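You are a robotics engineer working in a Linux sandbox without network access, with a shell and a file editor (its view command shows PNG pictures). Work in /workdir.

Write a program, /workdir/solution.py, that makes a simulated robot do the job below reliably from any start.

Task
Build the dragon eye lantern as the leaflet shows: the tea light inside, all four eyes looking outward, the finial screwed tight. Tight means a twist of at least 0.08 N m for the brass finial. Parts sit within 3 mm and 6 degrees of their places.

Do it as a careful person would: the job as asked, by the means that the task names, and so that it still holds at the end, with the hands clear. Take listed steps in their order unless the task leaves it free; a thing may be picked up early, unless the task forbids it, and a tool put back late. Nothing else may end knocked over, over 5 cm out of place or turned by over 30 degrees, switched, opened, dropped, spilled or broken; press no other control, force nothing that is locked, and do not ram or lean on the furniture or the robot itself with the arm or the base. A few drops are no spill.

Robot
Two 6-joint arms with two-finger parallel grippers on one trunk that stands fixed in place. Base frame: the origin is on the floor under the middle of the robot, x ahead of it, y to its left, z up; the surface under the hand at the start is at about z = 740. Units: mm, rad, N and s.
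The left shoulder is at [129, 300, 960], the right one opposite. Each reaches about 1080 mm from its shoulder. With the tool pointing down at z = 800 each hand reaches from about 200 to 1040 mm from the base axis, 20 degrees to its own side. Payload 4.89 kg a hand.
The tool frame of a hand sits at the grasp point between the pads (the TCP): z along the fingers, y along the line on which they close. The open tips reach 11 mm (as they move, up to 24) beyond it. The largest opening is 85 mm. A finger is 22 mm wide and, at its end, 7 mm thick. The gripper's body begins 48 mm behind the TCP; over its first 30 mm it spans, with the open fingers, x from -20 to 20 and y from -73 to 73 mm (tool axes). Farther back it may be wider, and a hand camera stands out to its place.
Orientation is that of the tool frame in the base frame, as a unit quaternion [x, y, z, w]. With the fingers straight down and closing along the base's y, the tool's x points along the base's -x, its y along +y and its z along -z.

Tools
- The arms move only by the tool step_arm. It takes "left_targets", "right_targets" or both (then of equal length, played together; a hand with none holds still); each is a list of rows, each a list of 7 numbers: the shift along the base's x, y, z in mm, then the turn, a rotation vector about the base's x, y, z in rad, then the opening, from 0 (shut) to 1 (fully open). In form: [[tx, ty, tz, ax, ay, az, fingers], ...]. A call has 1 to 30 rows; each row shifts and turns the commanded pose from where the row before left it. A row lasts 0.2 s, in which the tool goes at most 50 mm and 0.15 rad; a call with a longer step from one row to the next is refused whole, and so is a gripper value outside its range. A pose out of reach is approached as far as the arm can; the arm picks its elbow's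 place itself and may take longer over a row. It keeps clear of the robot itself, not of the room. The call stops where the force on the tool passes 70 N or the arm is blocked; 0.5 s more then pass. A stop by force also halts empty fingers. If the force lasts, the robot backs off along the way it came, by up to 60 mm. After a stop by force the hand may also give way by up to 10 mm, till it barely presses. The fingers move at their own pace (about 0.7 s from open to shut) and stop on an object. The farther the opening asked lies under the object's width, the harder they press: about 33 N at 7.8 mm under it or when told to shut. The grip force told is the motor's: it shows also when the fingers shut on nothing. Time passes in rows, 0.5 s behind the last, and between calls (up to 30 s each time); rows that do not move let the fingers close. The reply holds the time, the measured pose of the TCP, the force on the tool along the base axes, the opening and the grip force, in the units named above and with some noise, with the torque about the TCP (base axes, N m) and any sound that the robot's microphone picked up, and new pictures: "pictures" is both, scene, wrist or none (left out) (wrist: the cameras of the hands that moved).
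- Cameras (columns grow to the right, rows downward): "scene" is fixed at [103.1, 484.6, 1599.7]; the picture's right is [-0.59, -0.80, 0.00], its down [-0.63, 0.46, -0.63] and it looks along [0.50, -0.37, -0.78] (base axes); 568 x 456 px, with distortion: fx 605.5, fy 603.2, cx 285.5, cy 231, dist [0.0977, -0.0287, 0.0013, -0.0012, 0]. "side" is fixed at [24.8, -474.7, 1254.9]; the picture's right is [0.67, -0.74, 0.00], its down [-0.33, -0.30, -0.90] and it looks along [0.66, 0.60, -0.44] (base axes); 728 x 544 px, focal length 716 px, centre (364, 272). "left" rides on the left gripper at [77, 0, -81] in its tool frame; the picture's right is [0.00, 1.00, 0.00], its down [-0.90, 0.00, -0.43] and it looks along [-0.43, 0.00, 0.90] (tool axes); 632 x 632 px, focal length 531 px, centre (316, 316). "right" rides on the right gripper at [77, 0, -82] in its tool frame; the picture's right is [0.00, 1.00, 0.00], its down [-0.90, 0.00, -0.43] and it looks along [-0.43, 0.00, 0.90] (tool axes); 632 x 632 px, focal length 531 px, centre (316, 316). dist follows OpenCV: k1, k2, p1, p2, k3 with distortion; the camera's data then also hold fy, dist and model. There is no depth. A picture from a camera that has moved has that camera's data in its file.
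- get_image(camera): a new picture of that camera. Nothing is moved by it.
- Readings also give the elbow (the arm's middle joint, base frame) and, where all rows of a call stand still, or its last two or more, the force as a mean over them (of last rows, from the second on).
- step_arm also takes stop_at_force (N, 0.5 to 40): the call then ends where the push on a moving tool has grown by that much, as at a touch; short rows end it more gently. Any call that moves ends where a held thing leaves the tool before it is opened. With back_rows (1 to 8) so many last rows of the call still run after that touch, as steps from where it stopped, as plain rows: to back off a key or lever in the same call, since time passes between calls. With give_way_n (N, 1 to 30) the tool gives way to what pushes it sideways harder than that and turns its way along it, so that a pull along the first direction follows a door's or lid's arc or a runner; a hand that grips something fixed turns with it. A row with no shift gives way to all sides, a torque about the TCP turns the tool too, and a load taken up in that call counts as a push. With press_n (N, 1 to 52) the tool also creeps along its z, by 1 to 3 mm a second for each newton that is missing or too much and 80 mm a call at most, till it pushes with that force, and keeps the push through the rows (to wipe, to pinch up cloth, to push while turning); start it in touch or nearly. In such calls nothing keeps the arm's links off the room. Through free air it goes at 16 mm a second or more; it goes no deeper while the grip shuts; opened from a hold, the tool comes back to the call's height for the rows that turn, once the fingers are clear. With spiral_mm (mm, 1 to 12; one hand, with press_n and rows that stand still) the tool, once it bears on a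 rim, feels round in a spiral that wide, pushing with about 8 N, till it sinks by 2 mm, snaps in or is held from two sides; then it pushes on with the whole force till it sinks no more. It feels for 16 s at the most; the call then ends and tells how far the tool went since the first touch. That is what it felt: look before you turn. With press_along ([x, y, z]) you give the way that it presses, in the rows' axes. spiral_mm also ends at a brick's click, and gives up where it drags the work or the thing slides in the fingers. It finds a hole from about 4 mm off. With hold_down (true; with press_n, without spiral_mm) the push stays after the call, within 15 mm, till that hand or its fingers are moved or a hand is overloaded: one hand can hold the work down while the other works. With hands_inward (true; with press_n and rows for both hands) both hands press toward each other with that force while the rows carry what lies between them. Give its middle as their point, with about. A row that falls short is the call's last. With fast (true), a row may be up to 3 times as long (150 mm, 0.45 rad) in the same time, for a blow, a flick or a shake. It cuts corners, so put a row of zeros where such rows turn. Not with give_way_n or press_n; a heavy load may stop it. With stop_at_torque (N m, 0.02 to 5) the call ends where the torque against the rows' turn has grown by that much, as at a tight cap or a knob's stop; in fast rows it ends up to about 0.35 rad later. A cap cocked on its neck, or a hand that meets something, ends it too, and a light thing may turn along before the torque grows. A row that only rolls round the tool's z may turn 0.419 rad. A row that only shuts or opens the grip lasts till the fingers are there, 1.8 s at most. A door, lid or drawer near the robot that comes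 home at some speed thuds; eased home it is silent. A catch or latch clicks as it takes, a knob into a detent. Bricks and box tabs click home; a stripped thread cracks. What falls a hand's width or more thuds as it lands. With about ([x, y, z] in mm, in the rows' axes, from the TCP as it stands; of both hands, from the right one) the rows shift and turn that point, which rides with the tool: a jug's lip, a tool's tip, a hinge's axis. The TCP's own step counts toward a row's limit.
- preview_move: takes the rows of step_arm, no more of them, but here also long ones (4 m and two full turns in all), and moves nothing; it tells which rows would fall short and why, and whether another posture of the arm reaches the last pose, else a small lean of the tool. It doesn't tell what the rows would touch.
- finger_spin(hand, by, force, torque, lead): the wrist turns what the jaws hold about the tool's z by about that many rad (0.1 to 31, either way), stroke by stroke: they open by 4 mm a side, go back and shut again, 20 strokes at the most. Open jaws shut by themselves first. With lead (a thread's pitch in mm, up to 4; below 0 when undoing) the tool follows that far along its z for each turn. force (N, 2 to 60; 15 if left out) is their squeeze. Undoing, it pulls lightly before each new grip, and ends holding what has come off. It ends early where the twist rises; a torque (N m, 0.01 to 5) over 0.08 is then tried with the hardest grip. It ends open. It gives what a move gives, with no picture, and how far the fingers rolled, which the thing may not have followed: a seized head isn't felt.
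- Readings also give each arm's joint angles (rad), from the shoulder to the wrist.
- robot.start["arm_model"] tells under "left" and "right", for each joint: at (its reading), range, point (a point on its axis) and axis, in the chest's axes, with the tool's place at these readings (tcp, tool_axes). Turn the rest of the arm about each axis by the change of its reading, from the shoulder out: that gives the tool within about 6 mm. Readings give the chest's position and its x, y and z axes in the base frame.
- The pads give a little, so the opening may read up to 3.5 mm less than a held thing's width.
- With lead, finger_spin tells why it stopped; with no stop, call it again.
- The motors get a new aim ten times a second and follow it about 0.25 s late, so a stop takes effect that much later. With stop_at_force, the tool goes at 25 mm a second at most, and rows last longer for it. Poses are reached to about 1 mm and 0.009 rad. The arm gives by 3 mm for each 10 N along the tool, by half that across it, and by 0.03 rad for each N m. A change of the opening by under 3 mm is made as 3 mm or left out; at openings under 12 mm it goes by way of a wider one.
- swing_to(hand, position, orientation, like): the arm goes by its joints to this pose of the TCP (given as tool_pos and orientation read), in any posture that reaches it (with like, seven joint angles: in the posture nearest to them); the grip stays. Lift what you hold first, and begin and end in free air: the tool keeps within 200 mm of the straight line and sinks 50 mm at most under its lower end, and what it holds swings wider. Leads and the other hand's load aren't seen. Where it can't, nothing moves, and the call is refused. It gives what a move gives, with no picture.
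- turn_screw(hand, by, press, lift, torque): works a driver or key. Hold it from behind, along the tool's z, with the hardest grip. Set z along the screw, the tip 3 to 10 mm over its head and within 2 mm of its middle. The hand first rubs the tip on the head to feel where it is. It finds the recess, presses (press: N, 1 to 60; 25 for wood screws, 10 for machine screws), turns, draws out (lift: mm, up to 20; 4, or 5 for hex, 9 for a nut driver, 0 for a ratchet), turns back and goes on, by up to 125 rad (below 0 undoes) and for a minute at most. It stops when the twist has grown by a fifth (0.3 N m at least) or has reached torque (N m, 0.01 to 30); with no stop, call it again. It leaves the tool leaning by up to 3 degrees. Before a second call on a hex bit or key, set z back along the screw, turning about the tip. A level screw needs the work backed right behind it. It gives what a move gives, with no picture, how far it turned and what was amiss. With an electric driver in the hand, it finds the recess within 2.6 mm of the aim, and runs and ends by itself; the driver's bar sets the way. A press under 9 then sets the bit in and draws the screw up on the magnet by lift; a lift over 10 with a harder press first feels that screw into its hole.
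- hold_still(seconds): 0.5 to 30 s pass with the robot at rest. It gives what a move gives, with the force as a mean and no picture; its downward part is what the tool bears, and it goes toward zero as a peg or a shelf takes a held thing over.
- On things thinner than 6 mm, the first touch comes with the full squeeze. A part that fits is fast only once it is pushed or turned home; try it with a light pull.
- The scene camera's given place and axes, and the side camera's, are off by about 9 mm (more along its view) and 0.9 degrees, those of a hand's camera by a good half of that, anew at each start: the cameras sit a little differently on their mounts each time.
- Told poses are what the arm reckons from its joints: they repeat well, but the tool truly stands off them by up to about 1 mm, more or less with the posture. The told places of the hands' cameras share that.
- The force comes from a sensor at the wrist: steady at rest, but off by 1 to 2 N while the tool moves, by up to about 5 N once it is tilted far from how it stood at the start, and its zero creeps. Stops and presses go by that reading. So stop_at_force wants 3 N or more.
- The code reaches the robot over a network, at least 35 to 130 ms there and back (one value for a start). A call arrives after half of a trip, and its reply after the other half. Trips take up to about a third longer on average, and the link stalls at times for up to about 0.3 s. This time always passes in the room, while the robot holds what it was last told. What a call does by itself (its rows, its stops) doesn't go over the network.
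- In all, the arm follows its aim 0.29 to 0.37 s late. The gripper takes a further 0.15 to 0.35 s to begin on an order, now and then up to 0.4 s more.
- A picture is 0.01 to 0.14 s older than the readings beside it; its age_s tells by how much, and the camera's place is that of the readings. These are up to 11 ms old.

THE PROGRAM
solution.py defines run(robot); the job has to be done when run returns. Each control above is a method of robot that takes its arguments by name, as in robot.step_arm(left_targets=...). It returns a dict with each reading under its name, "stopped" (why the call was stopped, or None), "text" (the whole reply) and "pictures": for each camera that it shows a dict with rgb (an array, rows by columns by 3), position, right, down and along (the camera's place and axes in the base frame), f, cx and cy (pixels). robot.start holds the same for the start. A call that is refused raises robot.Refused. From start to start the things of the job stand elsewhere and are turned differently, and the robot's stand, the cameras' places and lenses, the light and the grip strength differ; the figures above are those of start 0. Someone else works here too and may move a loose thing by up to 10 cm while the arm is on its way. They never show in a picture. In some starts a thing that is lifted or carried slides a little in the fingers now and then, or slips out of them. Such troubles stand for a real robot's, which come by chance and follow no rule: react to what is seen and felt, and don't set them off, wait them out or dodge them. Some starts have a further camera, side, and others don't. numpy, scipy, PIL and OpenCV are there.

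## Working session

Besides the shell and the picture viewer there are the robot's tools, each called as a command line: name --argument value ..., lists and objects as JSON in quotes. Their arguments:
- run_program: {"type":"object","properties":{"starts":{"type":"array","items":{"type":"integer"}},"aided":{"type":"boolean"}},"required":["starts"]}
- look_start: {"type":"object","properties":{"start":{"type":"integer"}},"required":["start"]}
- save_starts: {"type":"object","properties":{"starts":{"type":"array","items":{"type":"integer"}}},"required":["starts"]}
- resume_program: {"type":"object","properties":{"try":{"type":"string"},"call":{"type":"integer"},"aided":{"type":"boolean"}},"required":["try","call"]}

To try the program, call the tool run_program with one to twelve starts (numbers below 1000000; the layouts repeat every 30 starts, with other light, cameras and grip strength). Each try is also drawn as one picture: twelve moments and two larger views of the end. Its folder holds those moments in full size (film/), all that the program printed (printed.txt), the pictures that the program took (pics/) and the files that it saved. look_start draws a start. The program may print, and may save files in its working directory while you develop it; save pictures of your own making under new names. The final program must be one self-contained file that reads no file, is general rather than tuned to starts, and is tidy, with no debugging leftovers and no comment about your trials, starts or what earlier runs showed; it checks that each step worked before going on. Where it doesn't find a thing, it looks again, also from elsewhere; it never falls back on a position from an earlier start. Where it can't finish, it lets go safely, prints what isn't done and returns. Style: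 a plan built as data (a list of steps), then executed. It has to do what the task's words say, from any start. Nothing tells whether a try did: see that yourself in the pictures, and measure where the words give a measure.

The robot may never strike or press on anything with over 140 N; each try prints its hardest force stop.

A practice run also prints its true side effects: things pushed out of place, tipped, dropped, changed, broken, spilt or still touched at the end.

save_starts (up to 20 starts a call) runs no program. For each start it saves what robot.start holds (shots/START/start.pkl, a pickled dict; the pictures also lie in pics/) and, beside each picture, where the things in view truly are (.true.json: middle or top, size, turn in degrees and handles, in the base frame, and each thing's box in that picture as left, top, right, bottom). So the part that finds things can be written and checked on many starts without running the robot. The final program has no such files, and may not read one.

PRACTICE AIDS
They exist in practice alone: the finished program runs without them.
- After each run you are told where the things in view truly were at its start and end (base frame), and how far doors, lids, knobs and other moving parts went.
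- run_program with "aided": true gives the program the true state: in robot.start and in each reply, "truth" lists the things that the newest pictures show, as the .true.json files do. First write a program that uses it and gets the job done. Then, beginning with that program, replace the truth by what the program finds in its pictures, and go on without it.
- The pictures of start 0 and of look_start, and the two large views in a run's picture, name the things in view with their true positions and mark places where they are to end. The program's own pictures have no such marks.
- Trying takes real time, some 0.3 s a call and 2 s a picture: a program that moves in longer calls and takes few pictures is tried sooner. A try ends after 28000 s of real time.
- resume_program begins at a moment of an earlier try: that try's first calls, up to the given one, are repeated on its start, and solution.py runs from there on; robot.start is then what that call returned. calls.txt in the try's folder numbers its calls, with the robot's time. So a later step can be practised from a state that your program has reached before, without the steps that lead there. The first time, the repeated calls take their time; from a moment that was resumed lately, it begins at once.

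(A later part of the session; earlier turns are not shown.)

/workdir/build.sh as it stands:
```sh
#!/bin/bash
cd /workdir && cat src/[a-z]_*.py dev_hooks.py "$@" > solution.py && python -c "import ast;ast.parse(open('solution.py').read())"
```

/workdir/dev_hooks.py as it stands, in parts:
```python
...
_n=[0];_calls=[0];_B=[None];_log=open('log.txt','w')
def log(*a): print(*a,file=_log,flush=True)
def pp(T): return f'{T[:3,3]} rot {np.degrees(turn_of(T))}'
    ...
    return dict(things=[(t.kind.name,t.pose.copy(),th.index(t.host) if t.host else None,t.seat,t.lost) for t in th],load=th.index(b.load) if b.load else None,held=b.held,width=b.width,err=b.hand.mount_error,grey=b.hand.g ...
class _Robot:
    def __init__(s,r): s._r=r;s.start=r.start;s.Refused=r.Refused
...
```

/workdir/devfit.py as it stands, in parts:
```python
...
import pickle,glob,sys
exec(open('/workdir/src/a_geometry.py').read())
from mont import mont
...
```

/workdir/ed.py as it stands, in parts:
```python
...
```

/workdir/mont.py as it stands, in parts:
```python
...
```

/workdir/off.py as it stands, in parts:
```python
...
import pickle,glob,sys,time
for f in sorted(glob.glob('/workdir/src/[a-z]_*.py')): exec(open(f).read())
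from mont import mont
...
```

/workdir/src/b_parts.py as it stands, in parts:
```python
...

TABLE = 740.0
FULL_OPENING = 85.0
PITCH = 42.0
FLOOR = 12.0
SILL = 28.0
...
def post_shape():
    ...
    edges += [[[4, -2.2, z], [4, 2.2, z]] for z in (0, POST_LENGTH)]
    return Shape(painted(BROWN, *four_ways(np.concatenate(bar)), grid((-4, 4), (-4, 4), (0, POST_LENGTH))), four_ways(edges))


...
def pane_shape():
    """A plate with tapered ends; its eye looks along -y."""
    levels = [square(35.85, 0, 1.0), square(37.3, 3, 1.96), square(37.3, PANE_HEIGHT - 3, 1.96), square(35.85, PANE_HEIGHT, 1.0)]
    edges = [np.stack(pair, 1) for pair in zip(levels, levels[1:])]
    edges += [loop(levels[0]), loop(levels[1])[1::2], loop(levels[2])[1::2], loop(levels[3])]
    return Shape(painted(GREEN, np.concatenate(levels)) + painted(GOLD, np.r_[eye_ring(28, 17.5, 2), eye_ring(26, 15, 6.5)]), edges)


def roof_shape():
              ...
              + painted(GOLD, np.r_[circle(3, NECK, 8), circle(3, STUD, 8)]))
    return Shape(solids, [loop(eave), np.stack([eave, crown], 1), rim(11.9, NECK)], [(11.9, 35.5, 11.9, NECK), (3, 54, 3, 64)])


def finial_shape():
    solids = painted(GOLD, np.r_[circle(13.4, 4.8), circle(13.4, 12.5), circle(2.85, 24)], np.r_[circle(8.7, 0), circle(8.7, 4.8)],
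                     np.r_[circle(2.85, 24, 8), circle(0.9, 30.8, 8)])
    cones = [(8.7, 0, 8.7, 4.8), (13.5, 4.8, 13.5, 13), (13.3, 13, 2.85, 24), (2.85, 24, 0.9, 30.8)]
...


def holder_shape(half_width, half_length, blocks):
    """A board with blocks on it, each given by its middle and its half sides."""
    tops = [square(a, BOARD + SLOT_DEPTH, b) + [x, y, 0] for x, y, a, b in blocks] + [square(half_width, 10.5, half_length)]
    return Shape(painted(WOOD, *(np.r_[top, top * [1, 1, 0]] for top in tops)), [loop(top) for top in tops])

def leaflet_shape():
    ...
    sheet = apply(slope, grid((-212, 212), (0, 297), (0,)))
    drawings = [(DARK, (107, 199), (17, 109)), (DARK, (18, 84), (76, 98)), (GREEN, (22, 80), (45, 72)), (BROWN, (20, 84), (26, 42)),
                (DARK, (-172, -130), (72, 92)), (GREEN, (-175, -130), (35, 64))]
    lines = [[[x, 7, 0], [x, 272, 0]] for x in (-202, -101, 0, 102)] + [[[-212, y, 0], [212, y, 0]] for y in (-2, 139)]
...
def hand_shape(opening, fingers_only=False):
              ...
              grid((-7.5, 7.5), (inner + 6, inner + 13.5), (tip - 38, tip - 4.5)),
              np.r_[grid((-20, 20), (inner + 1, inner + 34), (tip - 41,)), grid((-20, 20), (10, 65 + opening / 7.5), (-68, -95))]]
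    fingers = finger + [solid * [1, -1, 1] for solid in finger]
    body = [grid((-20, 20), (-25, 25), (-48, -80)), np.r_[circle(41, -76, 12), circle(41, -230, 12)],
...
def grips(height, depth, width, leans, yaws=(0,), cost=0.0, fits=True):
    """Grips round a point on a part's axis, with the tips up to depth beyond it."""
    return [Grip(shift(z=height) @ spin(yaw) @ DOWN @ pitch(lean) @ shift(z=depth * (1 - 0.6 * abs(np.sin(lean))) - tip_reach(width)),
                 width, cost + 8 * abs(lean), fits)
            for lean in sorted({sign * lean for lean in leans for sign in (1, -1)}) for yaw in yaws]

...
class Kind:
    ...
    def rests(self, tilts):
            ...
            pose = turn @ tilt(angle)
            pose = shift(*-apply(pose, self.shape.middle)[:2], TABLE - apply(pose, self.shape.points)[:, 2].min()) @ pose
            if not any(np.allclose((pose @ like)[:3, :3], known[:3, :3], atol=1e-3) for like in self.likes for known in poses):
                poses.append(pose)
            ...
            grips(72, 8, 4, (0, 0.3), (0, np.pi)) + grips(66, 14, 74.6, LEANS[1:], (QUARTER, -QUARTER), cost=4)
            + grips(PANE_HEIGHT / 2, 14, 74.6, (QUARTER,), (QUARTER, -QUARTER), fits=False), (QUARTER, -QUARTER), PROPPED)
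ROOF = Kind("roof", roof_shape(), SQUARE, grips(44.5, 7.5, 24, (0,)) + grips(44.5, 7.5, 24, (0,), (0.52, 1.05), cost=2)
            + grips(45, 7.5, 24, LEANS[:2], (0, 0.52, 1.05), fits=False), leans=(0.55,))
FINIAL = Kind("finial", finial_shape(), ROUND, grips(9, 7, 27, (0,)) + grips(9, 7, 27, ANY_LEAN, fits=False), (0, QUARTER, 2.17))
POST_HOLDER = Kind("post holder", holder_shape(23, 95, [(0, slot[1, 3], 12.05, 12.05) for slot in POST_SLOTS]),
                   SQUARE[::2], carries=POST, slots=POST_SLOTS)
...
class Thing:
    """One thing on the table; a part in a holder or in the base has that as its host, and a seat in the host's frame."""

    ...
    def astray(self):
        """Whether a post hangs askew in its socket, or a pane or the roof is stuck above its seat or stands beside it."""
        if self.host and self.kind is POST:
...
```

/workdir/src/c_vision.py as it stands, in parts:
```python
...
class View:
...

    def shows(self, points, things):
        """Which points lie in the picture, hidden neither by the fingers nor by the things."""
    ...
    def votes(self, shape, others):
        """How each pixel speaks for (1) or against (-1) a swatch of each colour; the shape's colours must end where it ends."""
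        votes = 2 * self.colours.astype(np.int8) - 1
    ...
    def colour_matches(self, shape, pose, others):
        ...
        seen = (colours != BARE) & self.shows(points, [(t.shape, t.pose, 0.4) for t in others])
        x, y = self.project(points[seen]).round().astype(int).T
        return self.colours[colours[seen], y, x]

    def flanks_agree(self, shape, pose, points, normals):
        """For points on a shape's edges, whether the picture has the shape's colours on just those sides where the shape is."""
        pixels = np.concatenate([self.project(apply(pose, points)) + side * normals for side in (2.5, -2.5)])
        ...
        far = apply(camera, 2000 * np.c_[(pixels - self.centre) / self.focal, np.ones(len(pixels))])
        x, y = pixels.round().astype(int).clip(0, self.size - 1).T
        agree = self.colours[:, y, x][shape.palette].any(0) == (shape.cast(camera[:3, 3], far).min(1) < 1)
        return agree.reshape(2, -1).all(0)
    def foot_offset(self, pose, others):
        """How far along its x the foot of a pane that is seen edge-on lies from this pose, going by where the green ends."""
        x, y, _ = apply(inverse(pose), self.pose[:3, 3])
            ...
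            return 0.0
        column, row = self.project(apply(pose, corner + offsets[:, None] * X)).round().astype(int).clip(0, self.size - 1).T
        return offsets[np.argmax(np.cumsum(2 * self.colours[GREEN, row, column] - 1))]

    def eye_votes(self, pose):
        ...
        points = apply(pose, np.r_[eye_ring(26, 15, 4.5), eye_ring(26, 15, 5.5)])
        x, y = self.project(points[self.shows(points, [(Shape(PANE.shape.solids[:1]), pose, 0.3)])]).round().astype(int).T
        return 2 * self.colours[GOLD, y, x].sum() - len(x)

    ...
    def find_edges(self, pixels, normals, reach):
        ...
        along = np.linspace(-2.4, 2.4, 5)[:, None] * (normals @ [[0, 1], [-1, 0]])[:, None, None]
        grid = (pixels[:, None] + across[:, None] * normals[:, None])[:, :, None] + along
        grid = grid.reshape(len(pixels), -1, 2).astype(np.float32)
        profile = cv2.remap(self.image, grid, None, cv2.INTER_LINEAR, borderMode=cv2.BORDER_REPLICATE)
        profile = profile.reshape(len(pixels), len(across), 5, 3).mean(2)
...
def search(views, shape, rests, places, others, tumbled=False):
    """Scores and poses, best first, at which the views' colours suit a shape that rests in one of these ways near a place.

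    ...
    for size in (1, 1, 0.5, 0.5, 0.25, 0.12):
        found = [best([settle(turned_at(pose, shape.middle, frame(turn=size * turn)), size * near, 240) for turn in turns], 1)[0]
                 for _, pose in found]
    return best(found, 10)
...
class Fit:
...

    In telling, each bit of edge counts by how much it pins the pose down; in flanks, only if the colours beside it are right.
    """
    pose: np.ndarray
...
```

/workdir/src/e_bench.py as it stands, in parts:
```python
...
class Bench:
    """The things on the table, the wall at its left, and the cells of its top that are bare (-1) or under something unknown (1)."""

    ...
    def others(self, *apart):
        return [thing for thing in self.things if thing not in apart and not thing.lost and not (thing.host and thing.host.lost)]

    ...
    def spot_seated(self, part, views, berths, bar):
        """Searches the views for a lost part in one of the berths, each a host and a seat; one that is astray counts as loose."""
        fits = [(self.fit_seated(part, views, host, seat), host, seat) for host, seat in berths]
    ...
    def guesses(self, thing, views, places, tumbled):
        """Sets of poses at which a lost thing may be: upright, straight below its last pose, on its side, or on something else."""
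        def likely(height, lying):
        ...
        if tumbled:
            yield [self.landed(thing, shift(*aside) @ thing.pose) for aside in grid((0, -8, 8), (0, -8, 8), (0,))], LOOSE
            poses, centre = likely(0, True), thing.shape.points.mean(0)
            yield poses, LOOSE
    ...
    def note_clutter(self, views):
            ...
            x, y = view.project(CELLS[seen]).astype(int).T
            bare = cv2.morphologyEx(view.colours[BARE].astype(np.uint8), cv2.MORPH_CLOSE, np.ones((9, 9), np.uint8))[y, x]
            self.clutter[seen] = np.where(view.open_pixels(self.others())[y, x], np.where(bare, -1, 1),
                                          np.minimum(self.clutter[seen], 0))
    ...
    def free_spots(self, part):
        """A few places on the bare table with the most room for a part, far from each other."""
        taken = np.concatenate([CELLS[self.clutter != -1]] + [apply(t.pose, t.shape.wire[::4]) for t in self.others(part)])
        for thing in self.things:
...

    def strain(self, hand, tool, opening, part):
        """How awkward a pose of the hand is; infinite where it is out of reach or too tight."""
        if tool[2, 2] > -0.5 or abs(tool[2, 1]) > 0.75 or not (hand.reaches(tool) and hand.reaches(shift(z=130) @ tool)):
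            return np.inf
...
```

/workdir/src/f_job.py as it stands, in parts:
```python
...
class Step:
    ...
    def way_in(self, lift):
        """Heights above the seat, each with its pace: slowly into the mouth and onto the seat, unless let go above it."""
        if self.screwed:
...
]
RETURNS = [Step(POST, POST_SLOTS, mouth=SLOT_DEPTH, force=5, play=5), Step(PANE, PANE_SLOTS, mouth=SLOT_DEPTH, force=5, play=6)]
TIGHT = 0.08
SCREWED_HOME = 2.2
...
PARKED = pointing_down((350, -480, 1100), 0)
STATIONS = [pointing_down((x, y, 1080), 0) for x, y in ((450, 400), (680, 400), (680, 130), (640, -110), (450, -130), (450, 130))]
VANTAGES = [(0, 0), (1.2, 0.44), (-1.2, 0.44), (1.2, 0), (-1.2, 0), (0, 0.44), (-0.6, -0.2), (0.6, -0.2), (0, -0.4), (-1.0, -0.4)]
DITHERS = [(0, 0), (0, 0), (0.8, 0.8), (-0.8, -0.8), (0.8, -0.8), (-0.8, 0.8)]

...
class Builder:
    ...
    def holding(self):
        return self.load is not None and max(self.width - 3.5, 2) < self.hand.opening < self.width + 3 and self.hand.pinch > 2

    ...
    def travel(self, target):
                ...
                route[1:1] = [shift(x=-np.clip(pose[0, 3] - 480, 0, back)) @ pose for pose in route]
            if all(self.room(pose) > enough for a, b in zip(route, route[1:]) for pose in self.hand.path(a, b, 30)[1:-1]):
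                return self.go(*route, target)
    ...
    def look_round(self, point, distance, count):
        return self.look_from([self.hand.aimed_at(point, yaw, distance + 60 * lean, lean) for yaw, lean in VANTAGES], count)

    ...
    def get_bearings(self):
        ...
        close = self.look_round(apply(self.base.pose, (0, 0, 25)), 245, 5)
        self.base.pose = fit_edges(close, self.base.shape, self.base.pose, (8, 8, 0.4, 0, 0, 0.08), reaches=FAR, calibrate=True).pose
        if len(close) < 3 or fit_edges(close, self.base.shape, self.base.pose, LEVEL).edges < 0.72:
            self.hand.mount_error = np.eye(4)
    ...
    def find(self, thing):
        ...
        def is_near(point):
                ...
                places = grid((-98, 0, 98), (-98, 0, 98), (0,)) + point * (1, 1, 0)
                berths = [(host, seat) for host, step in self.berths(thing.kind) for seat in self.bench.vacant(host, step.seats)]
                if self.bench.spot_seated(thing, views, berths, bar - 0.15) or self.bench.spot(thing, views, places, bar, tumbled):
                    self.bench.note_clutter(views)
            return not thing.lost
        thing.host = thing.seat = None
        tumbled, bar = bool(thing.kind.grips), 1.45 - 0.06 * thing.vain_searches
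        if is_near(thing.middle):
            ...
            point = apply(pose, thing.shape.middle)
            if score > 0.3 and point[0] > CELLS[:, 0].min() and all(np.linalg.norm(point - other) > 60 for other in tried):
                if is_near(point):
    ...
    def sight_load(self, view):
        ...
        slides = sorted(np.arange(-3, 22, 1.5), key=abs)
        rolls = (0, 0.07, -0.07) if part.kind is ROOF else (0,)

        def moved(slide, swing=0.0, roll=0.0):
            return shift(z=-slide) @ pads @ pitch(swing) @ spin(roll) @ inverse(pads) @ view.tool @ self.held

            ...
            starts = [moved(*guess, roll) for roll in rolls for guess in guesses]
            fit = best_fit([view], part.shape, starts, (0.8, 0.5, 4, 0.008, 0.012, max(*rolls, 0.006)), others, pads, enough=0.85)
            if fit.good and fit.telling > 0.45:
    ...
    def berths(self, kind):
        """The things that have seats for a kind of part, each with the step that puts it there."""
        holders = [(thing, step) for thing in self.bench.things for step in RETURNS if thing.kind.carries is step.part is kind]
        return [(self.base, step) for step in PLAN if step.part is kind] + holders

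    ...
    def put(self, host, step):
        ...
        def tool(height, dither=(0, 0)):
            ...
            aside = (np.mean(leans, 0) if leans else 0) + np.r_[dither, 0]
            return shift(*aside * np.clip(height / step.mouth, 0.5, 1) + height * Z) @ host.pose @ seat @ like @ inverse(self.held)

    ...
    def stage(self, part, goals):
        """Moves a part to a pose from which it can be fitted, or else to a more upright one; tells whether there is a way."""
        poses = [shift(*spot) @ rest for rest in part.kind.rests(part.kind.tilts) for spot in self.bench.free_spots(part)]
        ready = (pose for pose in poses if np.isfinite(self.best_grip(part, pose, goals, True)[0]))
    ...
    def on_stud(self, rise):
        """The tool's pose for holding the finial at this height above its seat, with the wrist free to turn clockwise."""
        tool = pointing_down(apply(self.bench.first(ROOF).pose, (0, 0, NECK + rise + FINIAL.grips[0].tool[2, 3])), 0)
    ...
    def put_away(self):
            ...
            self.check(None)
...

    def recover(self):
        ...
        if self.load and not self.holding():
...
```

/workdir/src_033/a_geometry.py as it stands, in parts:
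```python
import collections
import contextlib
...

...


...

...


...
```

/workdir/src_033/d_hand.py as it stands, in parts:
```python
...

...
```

```bash
cd /workdir && cp -r src src_035 && cat > e1.py <<'EOF'
from ed import sub
A,B,C,D,E,F=('src/%s.py'%n for n in 'a_geometry b_parts c_vision d_hand e_bench f_job'.split())
sub(A,'import collections\n','''"""Builds the dragon eye lantern with the left hand, guided by that hand's camera and its force sensor.

Every thing on the table has a small geometric model. It is found by its colours and then measured by fitting the
model's edges to the pictures. PLAN lists the steps of the leaflet; Builder carries them out, looks at each part
before it is taken, in the fingers and after it is fitted, and searches again for whatever was moved or has slipped.
"""
import collections
''')
sub(A,'''        ends = np.concatenate([loop(points[face]) for _, points in self.solids for face in ConvexHull(points).simplices])
''','''        faces = [points[face] for _, points in self.solids for face in ConvexHull(points).simplices]
        ends = np.concatenate([loop(face) for face in faces])
''')
sub(A,'''                 [(r0, z0 + pose[2, 3], r1, z1 + pose[2, 3]) for shape, pose in placed for r0, z0, r1, z1 in shape.cones])
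''','''                 [np.add(cone, (0, pose[2, 3], 0, pose[2, 3])) for shape, pose in placed for cone in shape.cones])
''')
sub(A,'''    return min(other.distance(apply(between, shape.wire), most), shape.distance(apply(inverse(between), other.wire), most))''',
'''    return min(other.distance(apply(between, shape.wire), most),
               shape.distance(apply(inverse(between), other.wire), most))''')
sub(A,'''    """What a thing fills and looks like: convex solids, each with its colour, edges, and cones that show an outline."""''',
'''    """What a thing fills and looks like: coloured convex solids, edges, and cones that show an outline."""''')
sub(B,'''    return Shape(painted(BROWN, *four_ways(np.concatenate(bar)), grid((-4, 4), (-4, 4), (0, POST_LENGTH))), four_ways(edges))''',
'''    core = grid((-4, 4), (-4, 4), (0, POST_LENGTH))
    return Shape(painted(BROWN, *four_ways(np.concatenate(bar)), core), four_ways(edges))''')
sub(B,'''square(37.3, 3, 1.96), square(37.3, PANE_HEIGHT - 3''','''square(37.3, 3, 1.96),
              square(37.3, PANE_HEIGHT - 3''')
sub(B,'''    return Shape(painted(GREEN, np.concatenate(levels)) + painted(GOLD, np.r_[eye_ring(28, 17.5, 2), eye_ring(26, 15, 6.5)]), edges)''',
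'''    eye = np.r_[eye_ring(28, 17.5, 2), eye_ring(26, 15, 6.5)]
    return Shape(painted(GREEN, np.concatenate(levels)) + painted(GOLD, eye), edges)''')
sub(B,'''    return Shape(solids, [loop(eave), np.stack([eave, crown], 1), rim(11.9, NECK)], [(11.9, 35.5, 11.9, NECK), (3, 54, 3, 64)])''',
'''    cones = [(11.9, 35.5, 11.9, NECK), (3, 54, 3, 64)]
    return Shape(solids, [loop(eave), np.stack([eave, crown], 1), rim(11.9, NECK)], cones)''')
sub(B,'''circle(2.85, 24)], np.r_[circle(8.7, 0), circle(8.7, 4.8)],
                     np.r_[circle(2.85, 24, 8)''','''circle(2.85, 24)],
                     np.r_[circle(8.7, 0), circle(8.7, 4.8)], np.r_[circle(2.85, 24, 8)''')
sub(B,'''for x, y, a, b in blocks] + [square(half_width, 10.5, half_length)]''','''for x, y, a, b in blocks]
    tops.append(square(half_width, 10.5, half_length))''')
sub(B,'''(GREEN, (22, 80), (45, 72)), (BROWN, (20, 84), (26, 42)),
                (DARK''','''(GREEN, (22, 80), (45, 72)),
                (BROWN, (20, 84), (26, 42)), (DARK''')
sub(B,'''(tip - 41,)), grid((-20, 20), (10''','''(tip - 41,)),
                    grid((-20, 20), (10''')
sub(B,'''    return [Grip(shift(z=height) @ spin(yaw) @ DOWN @ pitch(lean) @ shift(z=depth * (1 - 0.6 * abs(np.sin(lean))) - tip_reach(width)),
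                 width, cost + 8 * abs(lean), fits)
''','''    def tool(yaw, lean):
        beyond = depth * (1 - 0.6 * abs(np.sin(lean)))
        return shift(z=height) @ spin(yaw) @ DOWN @ pitch(lean) @ shift(z=beyond - tip_reach(width))

    return [Grip(tool(yaw, lean), width, cost + 8 * abs(lean), fits)
''')
sub(B,'''TABLE - apply(pose, self.shape.points)[:, 2].min()) @ pose
            if not any(np.allclose((pose @ like)[:3, :3], known[:3, :3], atol=1e-3) for like in self.likes for known in poses):''',
'''TABLE - lowest(self.shape, pose)) @ pose
            if not any(np.allclose((pose @ like)[:3, :3], known[:3, :3], atol=1e-3)
                       for like in self.likes for known in poses):''')
sub(B,'''(QUARTER, -QUARTER), fits=False), (QUARTER, -QUARTER), PROPPED)''','''(QUARTER, -QUARTER), fits=False),
            (QUARTER, -QUARTER), PROPPED)''')
sub(B,'''grips(9, 7, 27, ANY_LEAN, fits=False), (0, QUARTER, 2.17))''','''grips(9, 7, 27, ANY_LEAN, fits=False),
              (0, QUARTER, 2.17))''')
sub(B,'''"""One thing on the table; a part in a holder or in the base has that as its host, and a seat in the host's frame."""''',
'''"""One thing on the table. A part in a holder or in the base has that as its host, and a seat in its frame."""''')
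sub(B,'''"""Whether a post hangs askew in its socket, or a pane or the roof is stuck above its seat or stands beside it."""''',
'''"""Whether a post hangs askew in its socket, or a pane or the roof is stuck above or beside its seat."""''')
sub(C,'''"""How each pixel speaks for (1) or against (-1) a swatch of each colour; the shape's colours must end where it ends."""''',
'''"""How each pixel speaks for (1) or against (-1) a swatch of each colour, on the shape or beside it."""''')
sub(C,'''"""For points on a shape's edges, whether the picture has the shape's colours on just those sides where the shape is."""''',
'''"""For points on a shape's edges, whether its colours show on just those sides where the shape is."""''')
sub(C,'''"""How far along its x the foot of a pane that is seen edge-on lies from this pose, going by where the green ends."""''',
'''"""How far along its x the foot of a pane that is seen edge-on lies from this pose, by where the green ends."""''')
sub(C,'''        column, row = self.project(apply(pose, corner + offsets[:, None] * X)).round().astype(int).clip(0, self.size - 1).T
''','''        column, row = self.nearest(self.project(apply(pose, corner + offsets[:, None] * X)))
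''')
sub(C,'''        x, y = pixels.round().astype(int).clip(0, self.size - 1).T
''','''        x, y = self.nearest(pixels)
''')
sub(C,'''        x, y = self.project(points[seen]).round().astype(int).T
''','''        x, y = self.nearest(self.project(points[seen]))
''')
sub(C,'''        x, y = self.project(points[self.shows(points, [(Shape(PANE.shape.solids[:1]), pose, 0.3)])]).round().astype(int).T
''','''        plate = Shape(PANE.shape.solids[:1])
        x, y = self.nearest(self.project(points[self.shows(points, [(plate, pose, 0.3)])]))
''')
sub(C,'''    def shows(self, points, things):''','''    def nearest(self, pixels):
        """The columns and the rows of the nearest whole pixels."""
        return pixels.round().astype(int).clip(0, self.size - 1).T

    def shows(self, points, things):''')
sub(C,'''"""Scores and poses, best first, at which the views' colours suit a shape that rests in one of these ways near a place.''',
'''"""Scores and poses, best first, at which the views' colours suit a shape in one of these rests near a place.''')
sub(C,'''        found = [best([settle(turned_at(pose, shape.middle, frame(turn=size * turn)), size * near, 240) for turn in turns], 1)[0]
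                 for _, pose in found]''','''        found = [best([settle(turned_at(pose, shape.middle, frame(turn=size * turn)), size * near, 240)
                       for turn in turns], 1)[0] for _, pose in found]''')
sub(C,'''    In telling, each bit of edge counts by how much it pins the pose down; in flanks, only if the colours beside it are right.''',
'''    In telling, each bit of edge counts by how much it pins the pose down; in flanks, only if the colours beside it
    are right as well.''')
sub(C,'''        grid = (pixels[:, None] + across[:, None] * normals[:, None])[:, :, None] + along
        grid = grid.reshape(len(pixels), -1, 2).astype(np.float32)
        profile = cv2.remap(self.image, grid, None,''','''        probes = (pixels[:, None] + across[:, None] * normals[:, None])[:, :, None] + along
        probes = probes.reshape(len(pixels), -1, 2).astype(np.float32)
        profile = cv2.remap(self.image, probes, None,''')
sub(D,'''        self.pose = frame(reply[self.side + "_tool_pos"], Rotation.from_quat(reply[self.side + "_orientation"]).as_rotvec())
''','''        turn = Rotation.from_quat(reply[self.side + "_orientation"]).as_rotvec()
        self.pose = frame(reply[self.side + "_tool_pos"], turn)
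''')
sub(D,'''        self.reply = reply
''','')
sub(D,'''        self.force = np.array(reply[self.side + "_wrist_force"])
''','')
sub(D,'''"""The tool's pose with the last joint at zero, the middles of the wrist's joints, and the arm plane's normal."""''',
'''"""The tool's pose with the last joint at zero, the places of the wrist's joints, and the arm plane's normal."""''')
sub(D,'''np.cross(arm, across)[2] > 120 and joints[:, 0].min() > 170
                and abs(''','''np.cross(arm, across)[2] > 120
                and joints[:, 0].min() > 170 and abs(''')
sub(D,'''        rolls = self.roll(start), self.roll(end)
        count = int(np.linalg.norm(end[:3, 3] - start[:3, 3]) / pace) + 1
        while True:
            poses = [self.wrist((1 - s) * start[:3, 3] + s * end[:3, 3], unit((1 - s) * start[:3, 2] + s * end[:3, 2]))[0]
                     @ spin((1 - s) * rolls[0] + s * rolls[1]) for s in np.linspace(0, 1, count + 1)]
''','''        ends = [np.r_[pose[:3, 3], pose[:3, 2], self.roll(pose)] for pose in (start, end)]
        count = int(np.linalg.norm(end[:3, 3] - start[:3, 3]) / pace) + 1
        while True:
            poses = [self.wrist(row[:3], unit(row[3:6]))[0] @ spin(row[6]) for row in np.linspace(*ends, count + 1)]
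''')
sub(D,'''"""Comes down the last few millimetres to a pose, steering a point that rides with the tool by where it truly is."""''',
'''"""Comes down the last few millimetres to a pose, steering a point that rides with the tool by the readings."""''')
sub(E,'''    """The things on the table, the wall at its left, and the cells of its top that are bare (-1) or under something unknown (1)."""''',
'''    """The things on the table, the wall at its left, and which cells are bare (-1) or under something unknown (1)."""''')
sub(E,'''        return [thing for thing in self.things if thing not in apart and not thing.lost and not (thing.host and thing.host.lost)]''',
'''        """The things whose places are known, apart from these."""
        return [thing for thing in self.things
                if thing not in apart and not thing.lost and not (thing.host and thing.host.lost)]''')
sub(E,'''"""Searches the views for a lost part in one of the berths, each a host and a seat; one that is astray counts as loose."""''',
'''"""Searches the views for a lost part in the berths, each a host and a seat; if astray, it counts as loose."""''')
sub(E,'''"""Sets of poses at which a lost thing may be: upright, straight below its last pose, on its side, or on something else."""''',
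'''"""Sets of poses at which a lost thing may be: upright, below its last pose, on its side, or on something."""''')
sub(E,'''            yield [self.landed(thing, shift(*aside) @ thing.pose) for aside in grid((0, -8, 8), (0, -8, 8), (0,))], LOOSE
''','''            asides = grid((0, -8, 8), (0, -8, 8), (0,))
            yield [self.landed(thing, shift(*aside) @ thing.pose) for aside in asides], LOOSE
''')
sub(E,'''cv2.MORPH_CLOSE, np.ones((9, 9), np.uint8))[y, x]
            self.clutter[seen] = np.where(view.open_pixels(self.others())[y, x], np.where(bare, -1, 1),''',
'''cv2.MORPH_CLOSE, np.ones((9, 9), np.uint8))
            self.clutter[seen] = np.where(view.open_pixels(self.others())[y, x], np.where(bare[y, x], -1, 1),''')
s=open('/workdir/'+E).read();a=s.index('        taken = np.concatenate([CELLS[self.clutter');b=s.index('    def strain(')
open('/workdir/'+E,'w').write(s[:a]+'''        def apart(cells, point):
            return np.linalg.norm(cells[:, :2] - point[:2], axis=1)

        taken = [CELLS[self.clutter != -1]] + [apply(t.pose, t.shape.wire[::4]) for t in self.others(part)]
        taken += [CELLS[apart(CELLS, t.middle) < t.shape.radius + 60] for t in self.things if t.lost]
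        x, y, _ = CELLS.T
        cells = CELLS[(x > 370 + part.shape.radius) & (apart(CELLS, (130, 300)) < 680)
                      & (y > -180) & (y < self.wall - 130)]
        room = KDTree(np.concatenate(taken)[:, :2]).query(cells[:, :2])[0] - apart(part.shape.points, (0, 0)).max()
        spots = []
        while len(spots) < 4 and room.max() > 10:
            spots.append(cells[np.argmax(np.minimum(room, 90) - apart(cells, (550, 250)) / 20)] * (1, 1, 0))
            room[apart(cells, spots[-1]) < 90] = 0
        return spots

    def room(self, hand, tool, opening, part, held=None):
        """The least distance of the hand, its wrist and a part held in it from everything else."""
        joints, shape = hand.wrist(tool[:3, 3], tool[:3, 2])[1], hand_shape(round(opening))
        leftmost = max(joints[:, 1].max() + JOINT_RADIUS, apply(tool, shape.points)[:, 1].max())
        room = min(25, joints[:, 2].min() - JOINT_RADIUS - TABLE, self.wall - leftmost)
        for thing in self.others(part):
            from_joints = thing.shape.distance(apply(inverse(thing.pose), joints), JOINT_RADIUS + 25) - JOINT_RADIUS
            room = min(gap(shape, tool, thing.shape, thing.pose, room), from_joints)
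            if held is not None:
                room = gap(part.shape, tool @ held, thing.shape, thing.pose, room)
            if room < 0:
                break
        return room

'''+s[b:])
sub(E,'''        if tool[2, 2] > -0.5 or abs(tool[2, 1]) > 0.75 or not (hand.reaches(tool) and hand.reaches(shift(z=130) @ tool)):''',
'''        if tool[2, 2] > -0.5 or abs(tool[2, 1]) > 0.75 or not all(hand.reaches(shift(z=z) @ tool) for z in (0, 130)):''')
sub(B,'''FULL_OPENING = 85.0
''','''FULL_OPENING = 85.0
JOINT_RADIUS = 65.0
''')
sub(F,'''"""Heights above the seat, each with its pace: slowly into the mouth and onto the seat, unless let go above it."""''',
'''"""Heights above the seat, each with its pace: slowly into the mouth, and onto the seat or down to lift."""''')
sub(F,'''force=5, play=5), Step(PANE''','''force=5, play=5),
           Step(PANE''')
sub(F,'''pointing_down((x, y, 1080), 0) for x, y in''','''pointing_down((x, y, 1080), 0)
            for x, y in''')
sub(F,'''(0, 0.44), (-0.6, -0.2),''','''(0, 0.44),
            (-0.6, -0.2),''')
sub(F,'''        return self.load is not None and max(self.width - 3.5, 2) < self.hand.opening < self.width + 3 and self.hand.pinch > 2''',
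'''        return max(self.width - 3.5, 2) < self.hand.opening < self.width + 3 and self.hand.pinch > 2''')
sub(F,'''            if all(self.room(pose) > enough for a, b in zip(route, route[1:]) for pose in self.hand.path(a, b, 30)[1:-1]):''',
'''            crossing = (pose for a, b in zip(route, route[1:]) for pose in self.hand.path(a, b, 30)[1:-1])
            if all(self.room(pose) > enough for pose in crossing):''')
sub(F,'''        return self.look_from([self.hand.aimed_at(point, yaw, distance + 60 * lean, lean) for yaw, lean in VANTAGES], count)''',
'''        poses = [self.hand.aimed_at(point, yaw, distance + 60 * lean, lean) for yaw, lean in VANTAGES]
        return self.look_from(poses, count)''')
sub(F,'''        self.base.pose = fit_edges(close, self.base.shape, self.base.pose, (8, 8, 0.4, 0, 0, 0.08), reaches=FAR, calibrate=True).pose
''','''        slack = 8, 8, 0.4, 0, 0, 0.08
        self.base.pose = fit_edges(close, self.base.shape, self.base.pose, slack, reaches=FAR, calibrate=True).pose
''')
sub(F,'''                berths = [(host, seat) for host, step in self.berths(thing.kind) for seat in self.bench.vacant(host, step.seats)]
                if self.bench.spot_seated(thing, views, berths, bar - 0.15) or self.bench.spot(thing, views, places, bar, tumbled):
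''','''                if (self.bench.spot_seated(thing, views, berths, bar - 0.15)
                        or self.bench.spot(thing, views, places, bar, tumbled)):
''')
sub(F,'''        tumbled, bar = bool(''','''        berths = [(host, seat) for host, step in self.berths(thing.kind)
                  for seat in self.bench.vacant(host, step.seats)]
        tumbled, bar = bool(''')
sub(F,'''            if score > 0.3 and point[0] > CELLS[:, 0].min() and all(np.linalg.norm(point - other) > 60 for other in tried):''',
'''            if score > 0.3 and point[0] > TABLE_FRONT and all(np.linalg.norm(point - other) > 60 for other in tried):''')
sub(B,'''TABLE = 740.0
''','''TABLE = 740.0
TABLE_FRONT = 300.0
''')
sub(F,'''            fit = best_fit([view], part.shape, starts, (0.8, 0.5, 4, 0.008, 0.012, max(*rolls, 0.006)), others, pads, enough=0.85)''',
'''            fit = best_fit([view], part.shape, starts, slack, others, pads, enough=0.85)''')
sub(F,'''if part.kind is ROOF else (0,)

''','''if part.kind is ROOF else (0,)
        slack = 0.8, 0.5, 4, 0.008, 0.012, max(*rolls, 0.006)

''')
sub(F,'''        holders = [(thing, step) for thing in self.bench.things for step in RETURNS if thing.kind.carries is step.part is kind]''',
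'''        holders = [(thing, step) for thing in self.bench.things for step in RETURNS
                   if thing.kind.carries is step.part is kind]''')
sub(F,'''            return shift(*aside * np.clip(height / step.mouth, 0.5, 1) + height * Z) @ host.pose @ seat @ like @ inverse(self.held)''',
'''            offset = aside * np.clip(height / step.mouth, 0.5, 1) + height * Z
            return shift(*offset) @ host.pose @ seat @ like @ inverse(self.held)''')
sub(F,'''        """Moves a part to a pose from which it can be fitted, or else to a more upright one; tells whether there is a way."""
        poses = [shift(*spot) @ rest for rest in part.kind.rests(part.kind.tilts) for spot in self.bench.free_spots(part)]''',
'''        """Moves a part to a pose from which it can be fitted, or else to a more upright one; tells whether it did."""
        spots = self.bench.free_spots(part)
        poses = [shift(*spot) @ rest for rest in part.kind.rests(part.kind.tilts) for spot in spots]''')
sub(F,'''"""The tool's pose for holding the finial at this height above its seat, with the wrist free to turn clockwise."""''',
'''"""The tool's pose for holding the finial this far above its seat, with the wrist free to turn clockwise."""''')
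sub(F,'''            self.set_down([shift(*spot) @ rest for spot in self.bench.free_spots(self.load) for rest in self.load.kind.rests(UPRIGHT)])''',
'''            rests = self.load.kind.rests(UPRIGHT)
            self.set_down([shift(*spot) @ rest for spot in self.bench.free_spots(self.load) for rest in rests])''')
sub(F,'''"""After trouble: a part that slipped is lost, and the hand goes up. The roof would hide what is to be sought."""''',
'''"""After trouble, a part that slipped is lost and the hand goes up. In a search, the roof would block the view."""''')
sub('dev_hooks.py','''class _Robot:''','''_read=Hand.read
def _dev_read(s,reply):
    s.reply=reply;s.force=np.array(reply[s.side+'_wrist_force']);return _read(s,reply)
Hand.read=_dev_read
class _Robot:''')
EOF
python e1.py; awk 'length>120{print FILENAME":"FNR": "$0}' src/*.py; python - <<'EOF'
import pickle,numpy as np,glob
exec(open('off.py').read())
# where is the table's front edge?
for R in sorted(glob.glob('runs/035_*'))[:12]:
    v=load(R,5);p=grid(range(200,420,4),(130,),(TABLE,));s=v.shows(p,[]);x,y=v.nearest(v.project(p[s]));b=v.colours[BARE][y,x]
    print(R[-7:],p[s][:,0].min(),p[s][b][:,0].min() if b.any() else None,end='; ')
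EOF
```

```text
src/f_job.py:467:         """After trouble, a part that slipped is lost and the hand goes up. In a search, the roof would block the view."""
start54 340.0 340.0; start55 340.0 392.0; start56 336.0 352.0; start57 340.0 340.0; start58 340.0 356.0; start59 340.0 400.0; start60 340.0 388.0; start61 340.0 None; start62 340.0 400.0; start63 340.0 392.0; start64 340.0 340.0; start65 340.0 344.0; 
```

```bash
cd /workdir && python - <<'EOF'
from ed import sub
sub('src/f_job.py','"""After trouble, a part that slipped is lost and the hand goes up. In a search, the roof would block the view."""','"""A part that slipped is lost, and the hand goes up. It keeps its load for a search, but not the bulky roof."""')
EOF
cat src/[a-z]_*.py > /tmp/final.py; python - <<'EOF'
import ast,re,collections
s=open('/tmp/final.py').read();t=ast.parse(s)
names=set()
for n in ast.walk(t):
    if isinstance(n,(ast.FunctionDef,ast.ClassDef)): names.add(n.name)
    elif isinstance(n,ast.Name) and isinstance(n.ctx,ast.Store): names.add(n.id)
    elif isinstance(n,ast.Attribute) and isinstance(n.ctx,ast.Store): names.add(n.attr)
    elif isinstance(n,ast.alias): names.add(n.asname or n.name)
    elif isinstance(n,ast.arg): names.add(n.arg)
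print([n for n in sorted(names) if len(re.findall(r'\b'+n+r'\b',s))<2], max(map(len,s.split('\n'))), s.count('\n'))
EOF
export OMP_NUM_THREADS=1; python sim.py 11 15 100 | cut -c1-250; python t_find.py '033_start4[1-4]' | cut -c1-120; ./build.sh
```

```text
['run', 'wrap'] 120 1616
11 ['leaflet'] [[('roof', array([ 640., -201.])), ('tea light', array([595., -59.])), ('finial', array([830., 101.]))]] [] 2s
12 ['leaflet'] [[('roof', array([ 858., -125.])), ('tea light', array([ 640., -138.])), ('finial', array([861., 244.]))], 'stage roof', 'roof:4.4'] [] 1s
13 [] [[('roof', array([ 900., -124.])), ('tea light', array([630., -86.])), ('finial', array([615., 222.]))], 'tea light:3.0', 'stage roof', 'roof:4.4', 'stage finial', 'finial:2.4'] [] 3s
14 ['leaflet'] [[('roof', array([ 509., -208.])), ('tea light', array([566., 303.])), ('finial', array([432., 202.]))], 'pane:2.4'] [] 1s
033_start41 tea light [14, 15, 16] spot m1.97 n246 e0.84 f0.66 c0.93 tilt 1 | true [579.0, 54.0, 873.0] tilt 0 d=2.6 1s
033_start42 roof [72, 73, 74] spot m2.12 n834 e0.92 f0.74 c0.94 tilt 0 | true [620.0, -170.0, 772.0] tilt 0 d=0.6 1s
033_start43 pane [39, 40, 41] seated m1.61 n242 e0.73 f0.49 c0.81 tilt 5 | true [556.0, 353.0, 793.0] tilt 6 d=1.1 3s
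033_start44 tea light [14, 15, 16] spot m2.06 n225 e0.85 f0.75 c0.95 tilt 0 | true [518.0, 154.0, 761.0] tilt 0 d=1.7 1s
033_start44 post [30, 31, 32] spot m1.89 n289 e0.86 f0.61 c0.81 tilt 0 | true [606.0, 122.0, 790.0] tilt 0 d=1.3 8s
033_start44 pane [79, 80, 81] seated m1.73 n267 e0.81 f0.58 c0.75 tilt 6 | true [471.0, 396.0, 793.0] tilt 6 d=2.0 2s
033_start44 finial [111, 112, 113] spot m2.24 n120 e0.94 f0.82 c0.96 tilt 0 | true [461.0, 297.0, 755.0] tilt 0 d=1.8 0s
033_start44 finial [116, 117, 118] spot m2.26 n122 e0.96 f0.82 c0.95 tilt 0 | true [461.0, 298.0, 755.0] tilt 0 d=1.3 0s
```

```bash
cd /workdir && python - <<'EOF'
from ed import sub
w='''def wrap(angle, period=2 * np.pi):
    return (angle + period / 2) % period - period / 2


'''
sub('src/a_geometry.py',w,'')
sub('dev_hooks.py','def log(*a)',w+'def log(*a)')
EOF
./build.sh; grep -n -B3 -A3 "berths = " src/f_job.py
```

```text
172-            return not thing.lost
173-
174-        thing.host = thing.seat = None
175:        berths = [(host, seat) for host, step in self.berths(thing.kind)
176-                  for seat in self.bench.vacant(host, step.seats)]
177-        tumbled, bar = bool(thing.kind.grips), 1.45 - 0.06 * thing.vain_searches
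178-        if is_near(thing.middle):
```

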